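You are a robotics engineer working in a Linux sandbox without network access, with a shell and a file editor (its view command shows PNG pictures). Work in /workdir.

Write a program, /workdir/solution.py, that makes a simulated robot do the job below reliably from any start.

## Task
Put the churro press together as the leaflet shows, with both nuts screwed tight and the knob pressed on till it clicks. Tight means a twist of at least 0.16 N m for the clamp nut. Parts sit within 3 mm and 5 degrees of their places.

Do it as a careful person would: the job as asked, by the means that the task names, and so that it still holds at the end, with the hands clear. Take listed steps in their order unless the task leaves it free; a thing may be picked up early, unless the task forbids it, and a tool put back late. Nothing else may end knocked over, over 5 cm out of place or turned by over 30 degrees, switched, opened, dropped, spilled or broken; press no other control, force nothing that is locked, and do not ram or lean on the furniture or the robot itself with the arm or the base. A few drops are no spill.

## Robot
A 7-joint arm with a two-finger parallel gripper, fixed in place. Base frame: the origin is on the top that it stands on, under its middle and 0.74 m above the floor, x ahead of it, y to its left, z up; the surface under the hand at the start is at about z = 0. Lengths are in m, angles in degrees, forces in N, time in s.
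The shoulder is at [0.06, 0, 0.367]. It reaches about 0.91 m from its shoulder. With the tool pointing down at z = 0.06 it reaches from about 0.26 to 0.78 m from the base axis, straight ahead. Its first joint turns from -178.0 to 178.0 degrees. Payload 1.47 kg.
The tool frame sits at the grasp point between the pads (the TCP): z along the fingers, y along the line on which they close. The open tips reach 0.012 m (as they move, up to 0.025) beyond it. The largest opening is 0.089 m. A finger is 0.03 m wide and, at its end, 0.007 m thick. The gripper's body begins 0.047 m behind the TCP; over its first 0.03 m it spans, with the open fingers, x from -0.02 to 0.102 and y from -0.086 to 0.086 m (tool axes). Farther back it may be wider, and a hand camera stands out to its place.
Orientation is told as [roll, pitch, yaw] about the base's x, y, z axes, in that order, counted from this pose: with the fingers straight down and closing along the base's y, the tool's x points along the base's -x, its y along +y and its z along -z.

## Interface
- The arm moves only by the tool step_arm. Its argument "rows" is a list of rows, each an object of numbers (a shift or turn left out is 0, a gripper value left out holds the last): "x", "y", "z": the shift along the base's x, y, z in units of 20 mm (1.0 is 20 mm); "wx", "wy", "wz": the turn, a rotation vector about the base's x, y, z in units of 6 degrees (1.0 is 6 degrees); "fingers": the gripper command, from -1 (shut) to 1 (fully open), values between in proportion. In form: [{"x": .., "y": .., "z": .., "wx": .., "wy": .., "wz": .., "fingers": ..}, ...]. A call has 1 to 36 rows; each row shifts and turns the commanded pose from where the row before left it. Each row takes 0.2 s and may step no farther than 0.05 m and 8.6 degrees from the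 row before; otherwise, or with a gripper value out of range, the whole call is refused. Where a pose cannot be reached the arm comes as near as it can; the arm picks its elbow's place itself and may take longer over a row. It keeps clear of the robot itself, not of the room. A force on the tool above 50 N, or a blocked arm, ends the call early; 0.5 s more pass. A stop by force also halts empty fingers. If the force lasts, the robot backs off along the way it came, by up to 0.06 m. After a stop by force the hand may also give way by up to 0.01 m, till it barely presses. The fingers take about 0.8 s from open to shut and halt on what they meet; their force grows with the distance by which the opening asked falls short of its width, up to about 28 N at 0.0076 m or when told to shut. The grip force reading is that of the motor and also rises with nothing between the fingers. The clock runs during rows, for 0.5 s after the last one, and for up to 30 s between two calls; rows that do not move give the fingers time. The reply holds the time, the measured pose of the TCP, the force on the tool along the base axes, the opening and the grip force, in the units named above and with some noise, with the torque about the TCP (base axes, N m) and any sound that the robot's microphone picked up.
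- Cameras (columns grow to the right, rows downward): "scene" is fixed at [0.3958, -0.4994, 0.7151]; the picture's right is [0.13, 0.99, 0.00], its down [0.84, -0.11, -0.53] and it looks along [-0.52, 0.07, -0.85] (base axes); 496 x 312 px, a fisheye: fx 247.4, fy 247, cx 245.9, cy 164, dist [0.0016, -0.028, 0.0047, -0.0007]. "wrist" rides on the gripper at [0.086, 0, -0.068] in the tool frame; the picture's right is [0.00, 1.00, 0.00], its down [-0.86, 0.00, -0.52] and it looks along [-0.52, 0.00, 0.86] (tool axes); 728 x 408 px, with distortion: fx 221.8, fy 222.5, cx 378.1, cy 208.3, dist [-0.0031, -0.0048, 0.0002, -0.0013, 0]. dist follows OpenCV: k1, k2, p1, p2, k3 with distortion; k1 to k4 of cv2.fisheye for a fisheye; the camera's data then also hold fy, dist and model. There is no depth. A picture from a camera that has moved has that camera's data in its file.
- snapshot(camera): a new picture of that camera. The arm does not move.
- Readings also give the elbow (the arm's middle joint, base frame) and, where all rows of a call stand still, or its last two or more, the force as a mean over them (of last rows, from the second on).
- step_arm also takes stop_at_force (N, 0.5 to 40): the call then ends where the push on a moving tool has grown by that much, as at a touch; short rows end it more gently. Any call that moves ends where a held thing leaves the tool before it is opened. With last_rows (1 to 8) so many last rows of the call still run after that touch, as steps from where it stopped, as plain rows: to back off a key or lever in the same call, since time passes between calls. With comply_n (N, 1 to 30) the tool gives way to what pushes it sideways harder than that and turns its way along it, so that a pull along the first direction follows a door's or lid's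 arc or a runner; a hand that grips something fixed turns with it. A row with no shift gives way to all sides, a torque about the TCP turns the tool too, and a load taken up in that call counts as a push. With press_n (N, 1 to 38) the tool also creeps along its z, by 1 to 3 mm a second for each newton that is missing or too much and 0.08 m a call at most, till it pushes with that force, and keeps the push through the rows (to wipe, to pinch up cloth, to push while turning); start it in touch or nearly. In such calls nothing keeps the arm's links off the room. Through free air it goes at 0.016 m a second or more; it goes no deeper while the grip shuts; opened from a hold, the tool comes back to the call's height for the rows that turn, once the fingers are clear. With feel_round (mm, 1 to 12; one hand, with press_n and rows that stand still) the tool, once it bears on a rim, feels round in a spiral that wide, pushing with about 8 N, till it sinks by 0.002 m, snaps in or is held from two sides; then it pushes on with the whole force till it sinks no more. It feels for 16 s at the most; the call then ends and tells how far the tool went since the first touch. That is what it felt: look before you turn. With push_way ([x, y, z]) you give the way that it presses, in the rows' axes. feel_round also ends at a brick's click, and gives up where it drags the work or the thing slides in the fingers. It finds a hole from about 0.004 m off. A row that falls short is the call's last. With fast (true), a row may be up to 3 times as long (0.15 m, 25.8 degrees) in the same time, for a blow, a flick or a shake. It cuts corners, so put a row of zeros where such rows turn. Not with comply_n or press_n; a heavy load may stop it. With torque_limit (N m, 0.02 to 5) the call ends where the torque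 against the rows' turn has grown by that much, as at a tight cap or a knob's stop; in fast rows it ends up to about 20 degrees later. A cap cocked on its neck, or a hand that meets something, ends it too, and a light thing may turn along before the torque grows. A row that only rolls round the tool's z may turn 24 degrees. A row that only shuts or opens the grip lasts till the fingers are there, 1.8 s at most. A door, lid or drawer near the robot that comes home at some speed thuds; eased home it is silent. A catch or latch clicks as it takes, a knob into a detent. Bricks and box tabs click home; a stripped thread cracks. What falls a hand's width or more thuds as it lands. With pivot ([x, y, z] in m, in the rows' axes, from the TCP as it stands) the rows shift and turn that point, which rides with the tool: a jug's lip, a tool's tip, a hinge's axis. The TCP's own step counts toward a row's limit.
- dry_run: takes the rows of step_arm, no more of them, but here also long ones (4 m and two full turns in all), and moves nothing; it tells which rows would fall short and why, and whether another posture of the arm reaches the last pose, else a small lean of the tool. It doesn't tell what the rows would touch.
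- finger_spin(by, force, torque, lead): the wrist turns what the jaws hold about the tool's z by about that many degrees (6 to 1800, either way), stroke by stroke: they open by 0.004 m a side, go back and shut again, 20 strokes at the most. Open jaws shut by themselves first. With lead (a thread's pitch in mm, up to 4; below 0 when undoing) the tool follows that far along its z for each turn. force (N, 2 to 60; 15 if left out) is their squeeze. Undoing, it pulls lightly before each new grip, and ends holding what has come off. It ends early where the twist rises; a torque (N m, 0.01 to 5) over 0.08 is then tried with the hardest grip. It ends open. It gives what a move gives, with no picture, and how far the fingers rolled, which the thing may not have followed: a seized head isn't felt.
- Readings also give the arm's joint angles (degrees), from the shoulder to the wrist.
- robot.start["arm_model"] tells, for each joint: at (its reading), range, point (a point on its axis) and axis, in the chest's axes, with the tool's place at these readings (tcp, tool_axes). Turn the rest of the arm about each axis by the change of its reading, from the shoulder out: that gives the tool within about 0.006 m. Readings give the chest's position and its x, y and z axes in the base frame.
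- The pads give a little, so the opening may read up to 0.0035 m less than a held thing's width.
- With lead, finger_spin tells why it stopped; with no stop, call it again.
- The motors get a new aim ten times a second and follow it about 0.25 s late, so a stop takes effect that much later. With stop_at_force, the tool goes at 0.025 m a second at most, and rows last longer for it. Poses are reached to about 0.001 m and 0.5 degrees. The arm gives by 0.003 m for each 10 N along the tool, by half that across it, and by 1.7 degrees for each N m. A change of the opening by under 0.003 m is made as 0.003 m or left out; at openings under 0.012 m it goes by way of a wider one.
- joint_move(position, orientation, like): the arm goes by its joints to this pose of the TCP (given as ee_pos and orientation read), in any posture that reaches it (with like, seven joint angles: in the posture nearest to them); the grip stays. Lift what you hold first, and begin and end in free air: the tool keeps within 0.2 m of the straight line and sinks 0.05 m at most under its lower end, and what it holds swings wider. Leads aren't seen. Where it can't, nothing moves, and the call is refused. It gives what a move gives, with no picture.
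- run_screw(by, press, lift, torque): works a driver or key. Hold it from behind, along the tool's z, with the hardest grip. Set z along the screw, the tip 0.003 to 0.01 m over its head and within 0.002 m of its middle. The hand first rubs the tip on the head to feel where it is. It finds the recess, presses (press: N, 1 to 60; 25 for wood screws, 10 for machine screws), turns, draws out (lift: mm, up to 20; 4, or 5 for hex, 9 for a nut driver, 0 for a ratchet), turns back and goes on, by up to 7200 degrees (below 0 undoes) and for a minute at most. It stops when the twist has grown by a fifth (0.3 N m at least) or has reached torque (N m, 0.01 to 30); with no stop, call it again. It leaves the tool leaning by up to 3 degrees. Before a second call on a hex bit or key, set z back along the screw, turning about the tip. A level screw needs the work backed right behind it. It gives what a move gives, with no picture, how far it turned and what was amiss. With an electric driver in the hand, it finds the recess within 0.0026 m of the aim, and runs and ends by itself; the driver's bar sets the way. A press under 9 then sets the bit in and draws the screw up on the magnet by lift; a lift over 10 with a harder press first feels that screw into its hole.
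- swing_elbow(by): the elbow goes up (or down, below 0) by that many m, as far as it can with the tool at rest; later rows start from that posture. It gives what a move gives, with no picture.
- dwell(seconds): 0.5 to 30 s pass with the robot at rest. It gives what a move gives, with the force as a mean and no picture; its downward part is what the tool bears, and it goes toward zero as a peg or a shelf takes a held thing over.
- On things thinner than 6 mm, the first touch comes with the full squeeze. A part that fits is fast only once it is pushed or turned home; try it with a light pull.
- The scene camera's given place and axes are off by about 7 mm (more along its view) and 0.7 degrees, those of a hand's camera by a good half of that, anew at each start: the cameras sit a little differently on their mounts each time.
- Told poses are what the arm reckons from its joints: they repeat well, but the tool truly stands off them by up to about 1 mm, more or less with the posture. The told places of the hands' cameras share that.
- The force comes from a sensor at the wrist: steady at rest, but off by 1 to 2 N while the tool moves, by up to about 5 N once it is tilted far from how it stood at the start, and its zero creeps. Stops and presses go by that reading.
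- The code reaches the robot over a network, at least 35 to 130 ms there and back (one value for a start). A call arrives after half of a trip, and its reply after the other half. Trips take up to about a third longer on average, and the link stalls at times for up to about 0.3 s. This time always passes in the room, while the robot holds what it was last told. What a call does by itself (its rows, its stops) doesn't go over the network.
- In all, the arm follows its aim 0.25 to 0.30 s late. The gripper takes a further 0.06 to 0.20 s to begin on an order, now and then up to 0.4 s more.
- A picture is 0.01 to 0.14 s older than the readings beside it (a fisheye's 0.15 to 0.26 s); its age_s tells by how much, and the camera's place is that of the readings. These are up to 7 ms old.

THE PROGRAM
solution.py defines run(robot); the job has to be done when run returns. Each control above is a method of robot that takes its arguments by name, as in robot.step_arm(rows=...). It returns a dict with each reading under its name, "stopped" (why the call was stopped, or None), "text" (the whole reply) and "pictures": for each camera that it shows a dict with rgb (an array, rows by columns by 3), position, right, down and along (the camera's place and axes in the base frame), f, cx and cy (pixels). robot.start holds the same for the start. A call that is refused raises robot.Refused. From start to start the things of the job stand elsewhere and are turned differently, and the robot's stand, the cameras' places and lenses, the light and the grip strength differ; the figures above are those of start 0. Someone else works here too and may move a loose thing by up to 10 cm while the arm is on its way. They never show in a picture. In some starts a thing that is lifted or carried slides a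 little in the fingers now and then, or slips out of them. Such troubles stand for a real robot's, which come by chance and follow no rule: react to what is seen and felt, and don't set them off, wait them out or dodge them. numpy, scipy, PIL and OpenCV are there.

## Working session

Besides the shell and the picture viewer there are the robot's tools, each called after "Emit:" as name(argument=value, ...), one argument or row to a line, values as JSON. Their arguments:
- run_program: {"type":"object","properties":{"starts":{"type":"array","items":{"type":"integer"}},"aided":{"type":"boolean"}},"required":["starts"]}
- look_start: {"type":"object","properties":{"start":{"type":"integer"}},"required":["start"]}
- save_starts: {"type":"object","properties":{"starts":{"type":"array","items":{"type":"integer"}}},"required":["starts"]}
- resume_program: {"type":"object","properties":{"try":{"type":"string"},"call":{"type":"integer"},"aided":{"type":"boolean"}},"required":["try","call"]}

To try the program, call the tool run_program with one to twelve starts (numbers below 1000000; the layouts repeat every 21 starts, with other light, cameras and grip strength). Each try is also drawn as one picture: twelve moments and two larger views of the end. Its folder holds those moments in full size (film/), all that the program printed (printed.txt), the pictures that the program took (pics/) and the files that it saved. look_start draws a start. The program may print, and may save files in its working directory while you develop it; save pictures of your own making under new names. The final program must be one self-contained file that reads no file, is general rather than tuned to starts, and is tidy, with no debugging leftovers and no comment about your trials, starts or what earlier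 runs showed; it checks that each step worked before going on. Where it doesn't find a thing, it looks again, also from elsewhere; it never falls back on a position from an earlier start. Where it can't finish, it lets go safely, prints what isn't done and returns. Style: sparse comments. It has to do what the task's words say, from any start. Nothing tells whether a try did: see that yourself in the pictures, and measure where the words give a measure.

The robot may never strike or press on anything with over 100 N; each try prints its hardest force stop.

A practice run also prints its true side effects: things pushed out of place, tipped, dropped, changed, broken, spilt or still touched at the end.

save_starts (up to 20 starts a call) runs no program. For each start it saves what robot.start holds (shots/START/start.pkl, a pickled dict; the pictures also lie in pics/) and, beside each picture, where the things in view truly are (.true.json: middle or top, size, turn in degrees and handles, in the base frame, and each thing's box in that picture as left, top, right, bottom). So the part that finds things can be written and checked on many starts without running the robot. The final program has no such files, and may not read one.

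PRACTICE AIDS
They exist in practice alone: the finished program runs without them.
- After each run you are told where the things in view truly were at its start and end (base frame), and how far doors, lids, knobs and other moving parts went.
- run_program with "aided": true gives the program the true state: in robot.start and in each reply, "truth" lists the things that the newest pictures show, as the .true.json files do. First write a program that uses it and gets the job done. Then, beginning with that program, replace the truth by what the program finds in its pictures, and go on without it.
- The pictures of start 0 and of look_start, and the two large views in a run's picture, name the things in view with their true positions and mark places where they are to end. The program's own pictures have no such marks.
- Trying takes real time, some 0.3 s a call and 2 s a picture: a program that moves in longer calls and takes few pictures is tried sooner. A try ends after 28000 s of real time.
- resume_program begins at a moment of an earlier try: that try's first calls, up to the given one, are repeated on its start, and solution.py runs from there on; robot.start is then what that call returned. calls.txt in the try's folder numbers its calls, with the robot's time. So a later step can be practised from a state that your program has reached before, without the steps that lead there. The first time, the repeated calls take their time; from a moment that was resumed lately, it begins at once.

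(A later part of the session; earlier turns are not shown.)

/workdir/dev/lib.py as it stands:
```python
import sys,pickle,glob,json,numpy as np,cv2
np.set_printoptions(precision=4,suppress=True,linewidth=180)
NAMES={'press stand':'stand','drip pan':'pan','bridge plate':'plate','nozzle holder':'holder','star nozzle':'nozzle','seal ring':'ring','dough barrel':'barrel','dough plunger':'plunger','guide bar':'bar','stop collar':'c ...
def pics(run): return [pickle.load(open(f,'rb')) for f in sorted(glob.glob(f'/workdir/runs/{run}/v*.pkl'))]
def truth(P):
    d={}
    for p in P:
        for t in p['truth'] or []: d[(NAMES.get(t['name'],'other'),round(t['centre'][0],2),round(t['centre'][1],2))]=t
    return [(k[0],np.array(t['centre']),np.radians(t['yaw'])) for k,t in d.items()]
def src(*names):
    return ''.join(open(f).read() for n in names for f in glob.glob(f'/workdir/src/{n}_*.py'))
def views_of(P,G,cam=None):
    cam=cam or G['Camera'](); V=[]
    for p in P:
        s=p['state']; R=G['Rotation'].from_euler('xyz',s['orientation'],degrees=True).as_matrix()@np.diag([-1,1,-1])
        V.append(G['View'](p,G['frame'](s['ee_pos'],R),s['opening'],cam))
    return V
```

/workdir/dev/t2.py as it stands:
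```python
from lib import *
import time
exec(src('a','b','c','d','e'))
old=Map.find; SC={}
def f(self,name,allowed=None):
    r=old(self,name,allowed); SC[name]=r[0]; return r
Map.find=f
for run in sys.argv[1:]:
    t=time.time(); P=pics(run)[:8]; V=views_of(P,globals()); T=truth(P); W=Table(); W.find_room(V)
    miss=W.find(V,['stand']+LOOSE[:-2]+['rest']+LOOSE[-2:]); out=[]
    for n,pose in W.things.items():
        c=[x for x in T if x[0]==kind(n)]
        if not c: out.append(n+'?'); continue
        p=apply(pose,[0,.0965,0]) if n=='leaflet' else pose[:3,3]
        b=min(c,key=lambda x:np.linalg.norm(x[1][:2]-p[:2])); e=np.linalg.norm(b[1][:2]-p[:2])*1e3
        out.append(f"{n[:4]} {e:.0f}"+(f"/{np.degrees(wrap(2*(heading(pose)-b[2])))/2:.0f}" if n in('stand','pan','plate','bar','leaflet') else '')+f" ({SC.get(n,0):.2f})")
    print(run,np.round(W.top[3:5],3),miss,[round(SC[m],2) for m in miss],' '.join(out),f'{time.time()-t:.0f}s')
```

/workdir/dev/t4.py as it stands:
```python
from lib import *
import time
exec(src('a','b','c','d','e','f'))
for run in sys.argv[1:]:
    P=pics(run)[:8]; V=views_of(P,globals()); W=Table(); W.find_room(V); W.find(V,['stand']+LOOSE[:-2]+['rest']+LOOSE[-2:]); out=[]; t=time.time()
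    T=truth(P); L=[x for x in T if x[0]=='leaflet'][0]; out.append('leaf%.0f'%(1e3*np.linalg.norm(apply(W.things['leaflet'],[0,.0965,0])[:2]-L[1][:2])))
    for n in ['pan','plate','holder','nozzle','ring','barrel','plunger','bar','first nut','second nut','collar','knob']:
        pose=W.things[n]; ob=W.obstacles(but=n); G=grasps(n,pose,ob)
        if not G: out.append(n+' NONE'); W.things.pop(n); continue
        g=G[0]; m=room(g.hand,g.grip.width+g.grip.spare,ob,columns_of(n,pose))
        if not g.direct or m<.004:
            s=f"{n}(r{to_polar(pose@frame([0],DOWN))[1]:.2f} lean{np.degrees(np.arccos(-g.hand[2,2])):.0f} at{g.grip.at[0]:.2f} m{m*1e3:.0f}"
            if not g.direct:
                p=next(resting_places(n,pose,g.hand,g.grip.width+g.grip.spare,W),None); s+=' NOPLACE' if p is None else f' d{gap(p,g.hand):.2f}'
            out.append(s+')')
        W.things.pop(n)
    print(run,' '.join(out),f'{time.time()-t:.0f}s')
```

```bash
cd /workdir; wc -l src/*; tail -3 runs/010_start13/log.txt | cut -c1-420; tail -3 runs/010_start17/log.txt | cut -c1-420; for s in 12 14 15 16 17 18 19; do echo == $s; grep -E "\['|NO GRASP|skip|fall short|^low -" runs/010_start$s/log.txt | sed -E 's/ F \[[^]]*\] M \[[^]]*\]//' | cut -c1-330; done
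```

```text
  192 src/a_geom.py
  124 src/b_arm.py
   71 src/c_parts.py
  224 src/d_vision.py
  107 src/e_table.py
  128 src/f_plan.py
  846 total
#17 picture v004
#18 step_ 7 t 23.4 [0.2382, -0.3351, 0.4203] [-0.2, 33.1, 118.2] F [-0.2, -0.1, 0.1] M [0.05, -0.01, 0.03] op 0.0888 0.2 J [-50, -45, -10, 152, -13, 41, 9] 
REFUSED joint_move it found no way there; nothing moved
#105 step_ 1 t 145.0 [0.4177, 0.1738, 0.1446] [0.1, 0.0, -150.1] F [-0.2, 0.1, 0.0] M [-0.01, -0.03, -0.01] op 0.0397 0.0 J [20, 7, 6, 144, -2, 29, -3] 
#106 step_ 22 t 151.3 [-0.1287, 0.2691, 0.1585] [-0.1, 0.0, -52.3] F [-0.1, 0.2, 0.1] M [-0.04, 0.0, 0.01] op 0.0397 0.1 J [20, 30, 100, 154, -47, 42, 32] ["out of reach, approached as far as the arm can: row 17 (row 17: the arm would meet the robot's body; short by 0.01 m and 2.0 degrees)"]
REFUSED joint_move it found no way there; nothing moved
== 12
== 14
skip
skip
skip
skip
== 15
skip
skip
skip
skip
== 16
== 17
== 18
skip
== 19
```

```bash
cd /workdir; grep -v "^#" runs/010_start17/log.txt | tail -4 | cut -c1-200; cd dev; sed -i 's/P=pics(run)\[:8\]/P=pics(run)[:7 if "010" in run else 8]/' t2.py t4.py; python3 t2.py 010_start{12,14,15,16,17,18,19}
```

```text
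ring True Grip(at=(0, 0), facing=np.float64(0.5235987755982988), width=0.05, tip=0.0025, spare=0.012, fits=True) [0.4524 0.398  0.0254 0.     0.     0.0712]
dry True
collar True Grip(at=(0, 0), facing=np.float64(2.8797932657906435), width=0.028, tip=0.002, spare=0.012, fits=True) [2.8391 0.3289 0.0268 0.     0.     0.0407]
REFUSED joint_move it found no way there; nothing moved
010_start12 [0.673 0.409] [] [] leaflet? stan 3/1 (0.89) pan 6/-1 (0.76) bar 3/0 (0.89) plat 8/-1 (0.68) hold 3 (0.63) nozz 3 (0.91) knob 3 (0.86) ring 8 (0.85) coll 1 (0.93) barr 2 (0.73) plun 3 (0.87) rest? firs 7 (0.84) seco 3 (0.83) 10s
010_start14 [0.41  0.627] [] [] leaf 5/0 (0.00) stan 4/1 (0.85) pan 3/4 (0.82) bar 1/-1 (0.78) plat 6/2 (0.77) hold 4 (0.71) nozz 5 (0.82) knob 4 (0.84) ring 5 (0.88) coll 4 (0.82) barr 3 (0.63) plun 3 (0.89) rest 4 (0.47) firs 6 (0.84) seco 5 (0.83) 10s
010_start15 [0.625 0.409] [] [] leaf 3/-0 (0.00) stan 4/1 (0.86) pan 4/-2 (0.80) bar 8/1 (0.83) plat 2/-2 (0.82) hold 5 (0.74) nozz 5 (0.87) knob 4 (0.88) ring 4 (0.86) coll 5 (0.86) barr 6 (0.51) plun 9 (0.85) rest 4 (0.48) firs 7 (0.78) seco 3 (0.75) 10s
010_start16 [0.403 0.619] [] [] leaf 7/-1 (0.00) stan 4/0 (0.90) pan 4/0 (0.78) bar 4/-1 (0.85) plat 3/-1 (0.87) hold 3 (0.70) nozz 4 (0.85) knob 5 (0.90) ring 3 (0.84) coll 4 (0.92) barr 6 (0.56) plun 4 (0.87) rest 4 (0.51) firs 3 (0.88) seco 3 (0.85) 10s
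010_start17 [0.671 0.897] [] [] leaf 398/-20 (0.00) stan 4/-2 (0.68) pan 3/0 (0.76) bar 6/0 (0.75) plat 2/4 (0.72) hold 4 (0.60) nozz 1 (0.77) knob 1 (0.74) ring 1 (0.75) coll 1046 (0.75) barr 945 (0.35) plun 6 (0.65) rest 796 (0.51) firs 6 (0.53) seco 3 (0.50) 11s
010_start18 [0.403 0.615] [] [] leaf 6/0 (0.00) stan 7/-1 (0.83) pan 6/1 (0.77) bar 8/0 (0.89) plat 4/0 (0.82) hold 4 (0.67) nozz 5 (0.79) knob 11 (0.83) ring 5 (0.84) coll 8 (0.71) barr 7 (0.52) plun 9 (0.82) rest 8 (0.50) firs 7 (0.79) seco 6 (0.75) 13s
010_start19 [0.61  0.405] [] [] leaf 3/-1 (0.00) stan 2/-1 (0.88) pan 3/1 (0.81) bar 7/-2 (0.84) plat 4/1 (0.81) hold 5 (0.76) nozz 2 (0.89) knob 4 (0.82) ring 1 (0.79) coll 3 (0.92) barr 3 (0.60) plun 5 (0.82) rest 4 (0.37) firs 2 (0.83) seco 3 (0.74) 12s
```

```bash
cd /workdir; ls; wc -l src/* dev/*; cat src/a_geom.py src/b_arm.py
```

```text
dev
pics
runs
shots
solution.py
src
start0
    192 src/a_geom.py
    124 src/b_arm.py
     71 src/c_parts.py
    224 src/d_vision.py
    107 src/e_table.py
    128 src/f_plan.py
     40 dev/base.py
     50 dev/base2.py
     32 dev/col.py
     30 dev/hook.py
     24 dev/kin.py
     17 dev/lib.py
  11380 dev/m.png
     16 dev/m1.py
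  13728 dev/m2.png
     31 dev/m2.py
     11 dev/m3.py
     84 dev/meas.py
      9 dev/mont.py
     17 dev/o2.py
     26 dev/over.py
    917 dev/over0.png
    485 dev/over1.png
      8 dev/sharp.py
      9 dev/snapmont.py
     12 dev/t1.py
     17 dev/t2.py
     12 dev/t3.py
     17 dev/t4.py
     27 dev/t_survey.py
     18 dev/vis.py
     12 dev/vm.py
    929 dev/w0.png
  13663 dev/w1.png
   6464 dev/w2.png
      2 dev/x1.pkl
  48933 total
"""Puts the churro press together, guided by the wrist camera and the force sensor."""
from collections import namedtuple
from functools import cached_property, lru_cache
from itertools import product

import cv2
import numpy as np
from scipy.ndimage import gaussian_filter1d
from scipy.optimize import least_squares
from scipy.spatial.transform import Rotation

UP = np.array([0.0, 0.0, 1.0])
DOWN = np.diag([1.0, -1.0, -1.0])  # fingers down, camera towards +x
SHOULDER = np.array([0.06, 0.0, 0.367])
FULL_OPEN = 0.089


class Failed(Exception):
    """A step did not work."""


# ---------------------------------------------------------------- geometry

def rotation(vector):
    return cv2.Rodrigues(np.asarray(vector, float))[0]


def rotvec(matrix):
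    return Rotation.from_matrix(matrix).as_rotvec()


def about_z(angle):
    return rotation(UP * angle)


def wrap(angle):
    return (angle + np.pi) % (2 * np.pi) - np.pi


def unit(vector):
    return vector / max(np.linalg.norm(vector), 1e-9)


def frame(position, axes=None):
    pose = np.eye(4)
    pose[:len(position), 3] = position
    if axes is not None:
        pose[:3, :3] = axes
    return pose


def flat(x, y, yaw=0.0, z=0.0):
    return frame([x, y, z], about_z(yaw))


def shifted(pose, by):
    return frame(by) @ pose


def raised(pose, by):
    return shifted(pose, UP * by)


def inverse(pose):
    return np.linalg.inv(pose)


def apply(pose, points):
    return np.asarray(points) @ pose[:3, :3].T + pose[:3, 3]


def heading(pose):
    return np.arctan2(pose[1, 0], pose[0, 0])


def gap(a, b):
    return np.linalg.norm(a[:2, 3] - b[:2, 3])


def swing(start, end):
    """The shortest rotation vector from one direction to another."""
    axis = np.cross(start, end)
    return unit(axis) * np.arctan2(np.linalg.norm(axis), start @ end)


def to_polar(pose):
    """Azimuth, radius, height, radial and sideways lean, and wrist roll of a tool pose."""
    x, y = pose[:2, 3] - SHOULDER[:2]
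    azimuth = np.arctan2(y, x)
    local = about_z(-azimuth) @ pose[:3, :3]
    lean = swing(-UP, local[:, 2])
    roll = heading(rotation(-lean) @ local)
    return np.array([azimuth, np.hypot(x, y), pose[2, 3], -lean[1], lean[0], roll])


def from_polar(azimuth, radius, height, outward=0.0, sideways=0.0, roll=0.0):
    turn = about_z(azimuth)
    axes = turn @ rotation([sideways, -outward, 0]) @ about_z(roll) @ DOWN
    return frame(turn @ [radius, 0, height] + [*SHOULDER[:2], 0], axes)


# ---------------------------------------------------------------- the robot's body

UPPER_ARM, FOREARM, FOREARM_BEND = 0.2977, 0.3512, np.radians(12.75)
WRIST_BACK, WRIST_ASIDE, STRETCH = 0.2467, 0.076, 0.644
Posture = namedtuple('Posture', 'joints spheres')


def posture(pose):
    """Joint angles and link spheres for a tool pose with the elbow up; None out of reach."""
    along = pose[:3, 2]
    bend = pose[:3, 3] - WRIST_BACK * along
    outward = unit((bend - SHOULDER) * [1, 1, 0])
    aside = unit(outward - outward @ along * along)
    for _ in range(6):
        wrist = bend - WRIST_ASIDE * aside
        span = wrist - SHOULDER
        outward = unit(span * [1, 1, 0])
        length = np.clip(np.linalg.norm(span), 0.14, STRETCH)
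        pitch = np.arctan2(span @ outward, span[2])
        upper = pitch - np.arccos((UPPER_ARM ** 2 + length ** 2 - FOREARM ** 2) / (2 * UPPER_ARM * length))
        lower = pitch + np.arccos((FOREARM ** 2 + length ** 2 - UPPER_ARM ** 2) / (2 * FOREARM * length))
        lower += FOREARM_BEND
        forearm = np.sin(lower) * outward + np.cos(lower) * UP
        aside = unit(0.1 * aside + np.sign(forearm @ aside) * (forearm - forearm @ along * along))
    hinge, level = np.cross(aside, along), np.cross(UP, outward)
    if not 0.14 < np.linalg.norm(span) < STRETCH or hinge @ level < 0.3:
        return None
    joints = np.degrees([np.arctan2(outward[1], outward[0]), upper - 0.177, 0, lower - upper + 0.177,
                         np.arctan2(np.cross(level, hinge) @ forearm, level @ hinge),
                         np.arctan2(forearm @ aside, forearm @ along),
                         np.arctan2(-aside @ pose[:3, 1], aside @ pose[:3, 0])])
    elbow = SHOULDER + UPPER_ARM * (np.sin(upper) * outward + np.cos(upper) * UP)
    spheres = [[*elbow, 0.065], [*bend, 0.042], [*(bend + wrist) / 2, 0.042]]
    spheres += [[*wrist + hinge * side, 0.04] for side in (-0.04, 0.04)]
    spheres += [[*wrist - forearm * back, min(0.04 + back / 4, 0.052)] for back in np.arange(0, 0.33, 0.025)]
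    return Posture(joints, np.array(spheres))


def tip_reach(opening):
    """How far the fingertips stand beyond the TCP."""
    return np.interp(opening, [0, 0.018, 0.036, 0.053, 0.071, 0.089],
                     [0.0246, 0.0251, 0.0245, 0.0225, 0.0183, 0.0123])


@lru_cache(maxsize=None)
def finger_spheres(opening):
    tip = tip_reach(opening)
    profile = [(0.0035, 0.0035, 0.0035), (0.0035, 0.01, 0.0035), (0.006, 0.018, 0.006), (0.007, 0.028, 0.007),
               (0.011, 0.042, 0.011), (0.02, 0.058, 0.013), (0.029, 0.075, 0.014)]
    return np.array([[x * (0.016 - size), side * (opening / 2 + out), tip - back, size]
                     for out, back, size in profile for side in (-1, 1) for x in (-1, -0.33, 0.33, 1)])


HAND_SPHERES = np.array(
    [[0, y, -0.067, 0.021] for y in np.linspace(-0.04, 0.04, 5)]
    + [[0, y, z, 0.038] for y in (-0.018, 0, 0.018) for z in (-0.1, -0.125)]
    + [[0, 0, z, 0.05] for z in (-0.15, -0.175)] + [[0, 0, z, 0.042] for z in (-0.2, -0.225)]
    + [[x, 0, z, 0.008] for x in np.arange(0.03, 0.09, 0.01) for z in (-0.062, -0.085)]
    + [[0.1, 0, -0.066, 0.02], [0.1, 0, -0.082, 0.018], [-0.04, 0, -0.098, 0.021], [-0.04, 0, -0.112, 0.021]])


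def placed(pose, spheres):
    return np.c_[apply(pose, spheres[:, :3]), spheres[:, 3]]


def column(pose, half, top, corner=0.0, at=(0, 0), bottom=-1.0):
    """An obstacle: an upright box with rounded corners."""
    x, y, _ = apply(pose, [*at, 0])
    return [x, y, heading(pose), half[0] - corner, half[1] - corner, corner, top, bottom]


def pillar(pose, radius, top, at=(0, 0)):
    return column(pose, (radius, radius), top, radius, at)


def clearance(spheres, columns):
    if not len(columns):
        return 1.0
    x, y, yaw, half_x, half_y, corner, top, bottom = np.array(columns).T
    dx, dy = spheres[:, :1] - x, spheres[:, 1:2] - y
    u = abs(dx * np.cos(yaw) + dy * np.sin(yaw)) - half_x
    v = abs(dy * np.cos(yaw) - dx * np.sin(yaw)) - half_y
    side = np.hypot(u.clip(0), v.clip(0)) + np.maximum(u, v).clip(None, 0) - corner
    over = np.maximum(spheres[:, 2:3] - top, bottom - spheres[:, 2:3])
    distance = np.hypot(side.clip(0), over.clip(0)) + np.maximum(side, over).clip(None, 0)
    return (distance - spheres[:, 3:]).min()


MOUNT = [column(flat(0, 0.04), (0.138, 0.17), 0.1, bottom=0.055), pillar(flat(0, 0), 0.125, 0.1),
         pillar(flat(*SHOULDER[:2]), 0.066, 0.42), pillar(flat(-0.1, 0.19), 0.05, 1.0)]


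# ---------------------------------------------------------------- moving

class Slipped(Failed):
    """The part has left the fingers."""


def rows_along(start, poses):
    rows = []
    for pose in poses:
        shift = (pose[:3, 3] - start[:3, 3]) / 0.02
        turn = np.degrees(rotvec(pose[:3, :3] @ start[:3, :3].T)) / 6
        rows.append(dict(zip(('x', 'y', 'z', 'wx', 'wy', 'wz'), map(float, [*shift, *turn]))))
        start = pose
    return rows


def between(start, end, step):
    shift, turn = end[:3, 3] - start[:3, 3], rotvec(end[:3, :3] @ start[:3, :3].T)
    count = int(max(np.linalg.norm(shift) / step, np.linalg.norm(turn) / 0.145) + 0.999) or 1
    return [frame(start[:3, 3] + shift * s, rotation(turn * s) @ start[:3, :3])
            for s in np.arange(1, count + 1) / count]


def within_reach(polar):
    """The pose, drawn in or pushed out as far as the arm needs it."""
    polar = np.array(polar)
    polar[1] = max(polar[1], np.interp(polar[2], [0.08, 0.28], [0.0, 0.22]))
    while posture(from_polar(*polar)) is None and polar[1] > 0.4:
        polar[1] -= 0.004
    return from_polar(*polar)


def leg(start, end):
    """Poses round the base from one polar pose to another, with the wrist inside its range."""
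    change = end - start
    shift = np.linalg.norm(change[:3] * [max(start[1], end[1]), 1, 1])
    turn = abs(change[0] + change[5]) + np.hypot(*change[3:5])
    count = int(max(shift / 0.042, turn / 0.135, abs(change[5]) / 0.2) + 0.99)
    return [within_reach(start + change * step / count) for step in range(1, count + 1)]


def route(start, end, height, inside=1.0):
    """The poses up to a height, across (turning no farther out than inside) and down."""
    a, b = to_polar(start), to_polar(end)
    corners = [np.r_[p[0], min(p[1], limit), max(p[2], height), p[3:]]
               for p, limit in ((a, 1), (a, inside), (b, inside), (b, 1))]
    across = [pose for p, q in zip(corners, corners[1:]) for pose in leg(p, q)]
    return leg(a, corners[0]), across, leg(corners[-1], b)[:-1] + [end]


def euler(pose):
    return Rotation.from_matrix(pose[:3, :3] @ np.diag([-1, 1, -1])).as_euler('xyz', degrees=True).tolist()


class Arm:
    def __init__(self, robot):
        self.robot = robot
        self.reading = robot.start
        self.aim = self.pose
        self.holding = False

    @property
    def pose(self):
        axes = Rotation.from_euler('xyz', self.reading['orientation'], degrees=True).as_matrix()
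        return frame(self.reading['ee_pos'], axes @ np.diag([-1, 1, -1]))

    @property
    def opening(self):
        return self.reading['opening']

    @property
    def force(self):
        return np.array(self.reading.get('mean force') or self.reading['ft_force'])

    def call(self, control, **arguments):
        try:
            self.reading = getattr(self.robot, control)(**arguments)
        except self.robot.Refused as refusal:
            raise Failed(f'the robot refused a move ({refusal})')
        if self.holding and 'left the tool' in self.reading['text']:
            self.aim, self.holding = self.pose, False
            raise Slipped('it slipped out of the fingers')

    def follow(self, poses, still=0, **options):
        """Runs through the poses; False if the arm was stopped or fell short."""
        poses = [step for a, b in zip([self.aim] + poses, poses) for step in between(a, b, 0.049)]
        poses += poses[-1:] * still
        for first in range(0, len(poses), 36):
            batch = poses[first:first + 36]
            self.call('step_arm', rows=rows_along(self.aim, batch), **options)
            self.aim = batch[-1]
            if self.reading['stopped'] or np.linalg.norm(self.pose[:3, 3] - self.aim[:3, 3]) > 0.004:
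                self.aim = self.pose
                return False
        return True

    def move(self, pose, step=0.04, **options):
        return self.follow(between(self.aim, pose, step), **options)

    def lift(self, by, step=0.02):
        return self.move(raised(self.aim, by), step)

    def can_follow(self, poses, opening):
        rows = rows_along(self.aim, poses[::-int(len(poses) / 30 + 1)][::-1])
        rows[0]['fingers'] = 2 * opening / FULL_OPEN - 1
        try:
            return 'fall short' not in self.robot.dry_run(rows=rows)['text']
        except self.robot.Refused:
            return False

    def straighten(self):
        """Brings the elbow back up if the arm has drifted from the planned posture."""
        plan = posture(self.aim)
        if plan and abs(plan.joints - self.reading['joint angles']).max() > 12:
            self.call('joint_move', position=self.aim[:3, 3].tolist(), orientation=euler(self.aim),
                      like=plan.joints.tolist())

    def grip(self, opening):
        self.call('step_arm', rows=[{'fingers': float(np.clip(2 * opening / FULL_OPEN - 1, -1, 1))}])

    def rest(self, seconds=0.5):
        self.call('dwell', seconds=seconds)
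```

```bash
cd /workdir; cat src/c_parts.py src/d_vision.py
```

```text
# ---------------------------------------------------------------- the parts
# Each has its origin under its middle and x along its length.

ALL, NEAR, FAR = 0, 1, -1


def edge(half, corner, z, side=ALL, at=0.0):
    """Points, outward normals and visible side of a level outline."""
    rows = []
    inner = np.array(half) - corner
    for quarter, sign in enumerate(([1, 1], [-1, 1], [-1, -1], [1, -1])):
        start = quarter * np.pi / 2
        count = int(np.clip(corner / 0.0018, 4, 14))
        for angle in start + (np.arange(count) + 0.5) / count * np.pi / 2:
            normal = np.array([np.cos(angle), np.sin(angle)])
            rows.append([*inner * sign + corner * normal, z, *normal, 0, side])
        normal, length = np.array([np.cos(start), np.sin(start)]), inner[1 - quarter % 2]
        for s in np.linspace(-length, length, int(length / 0.0025)):
            rows.append([*normal * half + s * normal[::-1], z, *normal, 0, side])
    return np.array(rows) + [at, 0, 0, 0, 0, 0, 0]


def circle(radius, z, side=ALL, at=0.0):
    return edge((radius, radius), radius, z, side, at)


POST, POST_TOP, POST_SHOULDER, BASE_TOP = 0.078, 0.245, 0.076, 0.016
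POSTS = (-POST, POST)
Part = namedtuple('Part', 'half corner height colour level hole edges')


def disc(radius, height, colour, level, hole, edges):
    return Part((radius, radius), radius, height, colour, level, hole, np.vstack(edges))


def slab(half, corner, height, colour, hole, edges):
    outline = [edge(half, corner, height), edge(half, corner, 0, NEAR)]
    return Part(half, corner, height, colour, height / 2, hole, np.vstack(outline + edges))


PARTS = {
    'stand': Part((0.11, 0.065), 0.0127, BASE_TOP, 'teal', 0.01, 0, np.vstack(
        [edge((0.11, 0.065), 0.0127, BASE_TOP, FAR)] + [circle(0.009, POST_SHOULDER, ALL, x) for x in POSTS]
        + [circle(0.0031, POST_TOP, FAR, x) for x in POSTS])),
    'pan': slab((0.045, 0.028), 0.008, 0.018, 'yellow', 0, []),
    'plate': slab((0.094, 0.027), 0.009, 0.012, 'grey', 0.0187,
                  [circle(0.0187, 0.012)] + [circle(0.0049, 0.012, ALL, x) for x in POSTS]),
    'bar': slab((0.094, 0.018), 0.008, 0.014, 'dark', 0,
                [circle(0.0058, 0.014)] + [circle(0.005, 0.014, ALL, x) for x in POSTS]),
    'holder': disc(0.0295, 0.044, 'blue', 0.03, 0, [circle(0.0295, 0.044), circle(0.0295, 0.0145, NEAR)]),
    'nozzle': disc(0.025, 0.037, 'yellow', 0.035, 0,
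                   [circle(0.025, 0.037), circle(0.025, 0.029, NEAR), circle(0.011, 0.037)]),
    'knob': disc(0.024, 0.034, 'red', 0.025, 0, [circle(0.024, 0.03, FAR), circle(0.024, 0.018, NEAR)]),
    'ring': disc(0.025, 0.008, 'red', 0.004, 0.017,
                 [circle(0.025, 0.008), circle(0.025, 0, NEAR), circle(0.018, 0.008)]),
    'collar': disc(0.014, 0.012, 'green', 0.006, 0,
                   [circle(0.014, 0.012), circle(0.014, 0, NEAR), circle(0.0055, 0.012)]),
    'barrel': disc(0.0255, 0.11, 'bright line', 0.11, 0.0215, [circle(0.0255, 0.11), circle(0.0225, 0.11)]),
    'plunger': disc(0.0215, 0.016, 'pale', 0.01, 0, [circle(0.0215, 0.016), circle(0.0215, 0, NEAR)]),
    'rest': disc(0.019, 0.032, 'bright line', 0.032, 0.012, [circle(0.019, 0.032), circle(0.012, 0.032)]),
    'nut': disc(0.0155, 0.015, 'dark', 0.008, 0,
                [circle(0.0155, 0.015), circle(0.0155, 0, NEAR), circle(0.004, 0.015)]),
    'leaflet': slab((0.21, 0.015), 0.001, 0.0, 'pale', 0, []),
}
ROD_RADIUS, ROD_TOP = 0.0045, 0.152


def kind(name):
    return name.split()[-1]


# ---------------------------------------------------------------- seeing

HUES = {'wood': (0.27, -0.32), 'grey': (0.0, 0.0), 'teal': (-0.26, 0.02), 'blue': (-0.2, 0.42),
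        'green': (-0.35, -0.42), 'red': (0.7, -0.14), 'yellow': (0.2, -0.92)}  # log(R/G), log(B/G)
CELL = 0.002


class Camera:
    """The wrist camera's true seat, as a correction of the told one."""

    def __init__(self):
        self.error = np.eye(4)


class View:
    def __init__(self, picture, hand, opening, camera):
        self.hand, self.opening, self.camera = hand, opening, camera
        self.lens = np.array([[picture['f'], 0, picture['cx']], [0, picture['fy'], picture['cy']], [0, 0, 1]])
        axes = Rotation.from_matrix(np.array([picture[k] for k in ('right', 'down', 'along')]).T)
        self.told = frame(picture['position'], axes.as_matrix())
        self.size = picture['rgb'].shape[1::-1]
        maps = cv2.initUndistortRectifyMap(self.lens, np.array(picture['dist'], float), None, self.lens,
                                           self.size, cv2.CV_32FC1)
        self.rgb = cv2.remap(np.asarray(picture['rgb'], np.uint8), *maps, cv2.INTER_CUBIC,
                             borderMode=cv2.BORDER_REPLICATE)
        self.open_view = np.zeros(self.size[::-1], np.uint8)
        self.open_view[3:-32, 3:-3] = 1
        fingers = finger_spheres(round(opening, 3))
        for side in (-1, 1):
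            for section in range(6):
                spheres = fingers[fingers[:, 1] * side > 0][4 * section:4 * section + 8]
                self.hide(apply(hand, box_points(spheres)))

    @property
    def pose(self):
        return self.told @ self.camera.error

    def project(self, points, pose=None):
        pose = self.pose if pose is None else pose
        local = (points - pose[:3, 3]) @ pose[:3, :3] @ self.lens.T
        return local[..., :2] / np.maximum(local[..., 2:], 0.01)

    def hide(self, points, mask=None):
        """Marks the hull of these points as not to be looked at."""
        hull = cv2.convexHull(self.project(points).clip(-9000, 9000).astype(np.int32))
        cv2.fillConvexPoly(self.open_view if mask is None else mask, hull, 0)

    def shows(self, pixels):
        x, y = np.moveaxis(pixels.round().clip(0, np.array(self.size) - 1).astype(int), -1, 0)
        return self.open_view[y, x] > 0

    @cached_property
    def steep(self):
        """Where the picture looks down steeply enough to tell places on the table."""
        pixels = np.dstack(np.meshgrid(np.arange(self.size[0]), np.arange(self.size[1]), [1]))
        rays = pixels @ (self.told[:3, :3] @ inverse(self.lens)).T
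        return rays[..., 2] < -0.53 * np.linalg.norm(rays, axis=2)

    @cached_property
    def lab(self):
        return cv2.cvtColor(self.rgb.astype(np.float32) / 255, cv2.COLOR_RGB2Lab)

    @cached_property
    def colours(self):
        """For each colour a map of where it shows."""
        rgb = np.log(cv2.GaussianBlur(self.rgb.astype(np.float32), (0, 0), 0.7) + 8)
        red, blue = rgb[..., 0] - rgb[..., 1], rgb[..., 2] - rgb[..., 1]
        nearest = np.argmin([(red - r) ** 2 + (blue - b) ** 2 for r, b in HUES.values()], axis=0)
        maps = {name: nearest == i for i, name in enumerate(HUES)}
        wood = (maps['wood'] & (self.open_view > 0)).astype(np.float32)
        light = rgb[..., 1]
        around = cv2.blur(light * wood, (81, 81)) + 0.01 * (light * wood).sum() / (wood.sum() + 1)
        light = light - around / (cv2.blur(wood, (81, 81)) + 0.01)
        maps['dark'], maps['pale'] = maps['grey'] & (light < 0.1), maps['grey'] & (light > 0.1)
        maps['yellow'] |= (self.rgb[..., 1] > 235) & (blue < -0.06)
        maps['bright line'] = (cv2.morphologyEx(rgb[..., 2], cv2.MORPH_TOPHAT, np.ones((9, 9))) / 0.5).clip(0, 1)
        return {name: (255 * m).astype(np.uint8) for name, m in maps.items()}


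def box_points(spheres):
    corners = np.array([[x, y, z] for x in (-1, 1) for y in (-1, 1) for z in (-1, 1)])
    return (spheres[:, None, :3] + corners * spheres[:, None, 3:]).reshape(-1, 3)


class Map:
    """A square of the table seen from straight above, put together from views."""

    def __init__(self, views, middle, reach, blind=()):
        self.views, self.count = views, int(2 * reach / CELL)
        self.corner = np.array(middle[:2]) - reach
        self.grid = self.corner + CELL * np.dstack(np.meshgrid(*[np.arange(self.count)] * 2))
        self.masks = [view.open_view * view.steep for view in views]
        for view, mask in zip(views, self.masks):
            for points in blind:
                if (((points - view.pose[:3, 3]) @ view.pose[:3, 2]) > 0.02).all():
                    view.hide(points, mask)

    def layer(self, colour, level):
        """How much of the colour lies at that height, and by how many views each cell is seen."""
        sums = np.zeros((self.count, self.count, 2), np.float32)
        plane = np.array([[CELL, 0, self.corner[0]], [0, CELL, self.corner[1]], [0, 0, level], [0, 0, 1]])
        for view, mask in zip(self.views, self.masks):
            sums += cv2.warpPerspective(np.dstack([view.colours[colour] * mask, 255 * mask]),
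                                        view.lens @ (inverse(view.pose) @ plane)[:3], (self.count, self.count),
                                        flags=cv2.INTER_LINEAR | cv2.WARP_INVERSE_MAP)
        return sums[..., 0] / np.maximum(sums[..., 1], 1), sums[..., 1] / 255

    def find(self, name, allowed=None):
        """The best match of the part's colour and shape: its score, up to 1, and its pose."""
        part = PARTS[kind(name)]
        colour, seen = self.layer(part.colour, part.level)
        seen = seen.clip(0, 1)
        span = int((np.hypot(*part.half) + 0.014) / CELL)
        offsets = CELL * np.dstack(np.meshgrid(*[np.arange(-span, span + 1)] * 2))
        free = 1 if allowed is None else allowed(self.grid)
        best = (0.0, flat(*self.corner))
        for yaw in np.radians(np.arange(0, 180, 4) if part.half[0] > part.half[1] else [0]):
            depth = outside(offsets, column(flat(0, 0, yaw), part.half, 0, part.corner))
            if part.hole:
                depth = np.maximum(depth, part.hole - np.hypot(offsets[..., 0], offsets[..., 1]))
            inner, outer = np.float32(depth < 0), np.float32((depth > 0.003) & (depth < 0.014))
            inner, outer = inner / inner.sum(), outer / outer.sum()
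            score = free * cv2.filter2D((colour - 0.5) * seen, -1, inner - outer, borderType=cv2.BORDER_CONSTANT)
            cell = np.unravel_index(score.argmax(), score.shape)
            if score[cell] > best[0]:
                best = (float(score[cell]), flat(*self.grid[cell], yaw))
        return best


def outside(points, obstacle):
    """Signed level distance of points from an obstacle."""
    x, y, yaw, half_x, half_y, corner = obstacle[:6]
    local = abs((points - [x, y]) @ about_z(yaw)[:2, :2]) - [half_x, half_y]
    return np.linalg.norm(local.clip(0), axis=-1) + local.max(axis=-1).clip(None, 0) - corner


def twist(values):
    return frame(values[:3], rotation(values[3:6]))


def trace(view, edges, pose):
    """The model's visible edge points, their pixels and their normals in the picture."""
    points, normals = apply(pose, edges[:, :3]), edges[:, 3:6] @ pose[:3, :3].T
    pixels = view.project(points)
    along = view.project(points + 1e-4 * np.cross(pose[:3, 2], normals)) - pixels
    across = along[:, ::-1] * [1, -1] / (np.linalg.norm(along, axis=1, keepdims=True) + 1e-12)
    facing = ((view.pose[:3, 3] - points) * normals).sum(axis=1)
    keep = (facing * edges[:, 6] >= 0) & view.shows(pixels)
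    return edges[keep, :3], pixels[keep], across[keep]


def sample(image, pixels):
    pixels = pixels.astype(np.float32)
    return cv2.remap(image, pixels[..., 0], pixels[..., 1], cv2.INTER_CUBIC, borderMode=cv2.BORDER_REPLICATE)


def nearest_edges(view, pixels, across, reach):
    """How far along each normal the picture has an edge, and how strong that is."""
    steps = np.arange(-reach - 2, reach + 2.01, 0.25)
    lines = pixels[:, None] + across[:, None] * steps[:, None]
    along = (across[:, ::-1] * [1, -1])[:, None]
    profile = np.mean([sample(view.lab, lines + side * along) for side in (-0.8, 0, 0.8)], axis=0)
    slope = 4 * np.linalg.norm(gaussian_filter1d(profile, 2, axis=1, order=1), axis=2)
    before, middle, after = slope[:, :-2], slope[:, 1:-1], slope[:, 2:]
    peaks = (middle >= before) & (middle > after) & (abs(steps[1:-1]) <= reach)
    best = np.arange(len(pixels)), (peaks * middle * np.exp(-(steps[1:-1] / reach) ** 2)).argmax(axis=1)
    fine = 0.125 * (before - after)[best] / np.minimum((before - 2 * middle + after)[best], -1e-9)
    return steps[1:-1][best[1]] + fine * peaks[best], (middle * peaks)[best]


def slide_to_edges(view, edges, pose, shifts):
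    """Of the pose shifted in these ways, the one that lies on the strongest edges."""
    points, _, across = trace(view, edges, pose)
    if len(points) < 8:
        return pose
    pixels = view.project(apply(pose, points) + shifts[:, None])
    step = sample(view.lab, pixels + 0.7 * across) - sample(view.lab, pixels - 0.7 * across)
    strength = np.sqrt(np.linalg.norm(step, axis=-1)).mean(axis=1)
    return shifted(pose, shifts[strength.argmax()])


def level_shifts(reach, step=0.0008):
    line = np.arange(-reach, reach + 1e-6, step)
    return np.array([[x, y, 0] for x in line for y in line])


def fit(views, edges, pose, spread, basis=None, reaches=(3, 2, 1.5), seat_spread=None):
    """Lays the model's edges on those in the views, moving it within the spread of each axis of the basis.

    With seat_spread the camera's seat is corrected too. Returns the pose and the share of edges that match.
    """
    camera = views[0].camera
    basis = pose if basis is None else basis
    local, seat = inverse(basis) @ pose, camera.error
    spread = np.r_[spread, np.zeros(6) if seat_spread is None else seat_spread]
    free = np.flatnonzero(spread)

    def unpack(x):
        values = np.zeros(12)
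        values[free] = x * spread[free]
        return basis @ twist(values[:6]) @ local, seat @ twist(values[6:])

    def misses(x):
        model, error = unpack(x)
        return np.concatenate([((view.project(apply(model, points), view.told @ error) - found) * across).sum(axis=1)
                               for view, points, found, across in matches] + [0.3 * x])

    x = np.zeros(len(free))
    for reach in reaches:
        matches, tried = [], 0
        for view in views:
            points, pixels, across = trace(view, edges, pose)
            if len(points):
                offset, strength = nearest_edges(view, pixels, across, reach)
                good = strength > 1.5
                matches.append((view, points[good], (pixels + across * offset[:, None])[good], across[good]))
                tried += len(points)
        if tried < 12:
            return pose, 0.0
        x = least_squares(misses, x, loss='cauchy', f_scale=reach / 4, max_nfev=12).x
        pose, camera.error = unpack(x)
    return pose, (abs(misses(x)[:-len(x)]) < 0.7).sum() / tried
```

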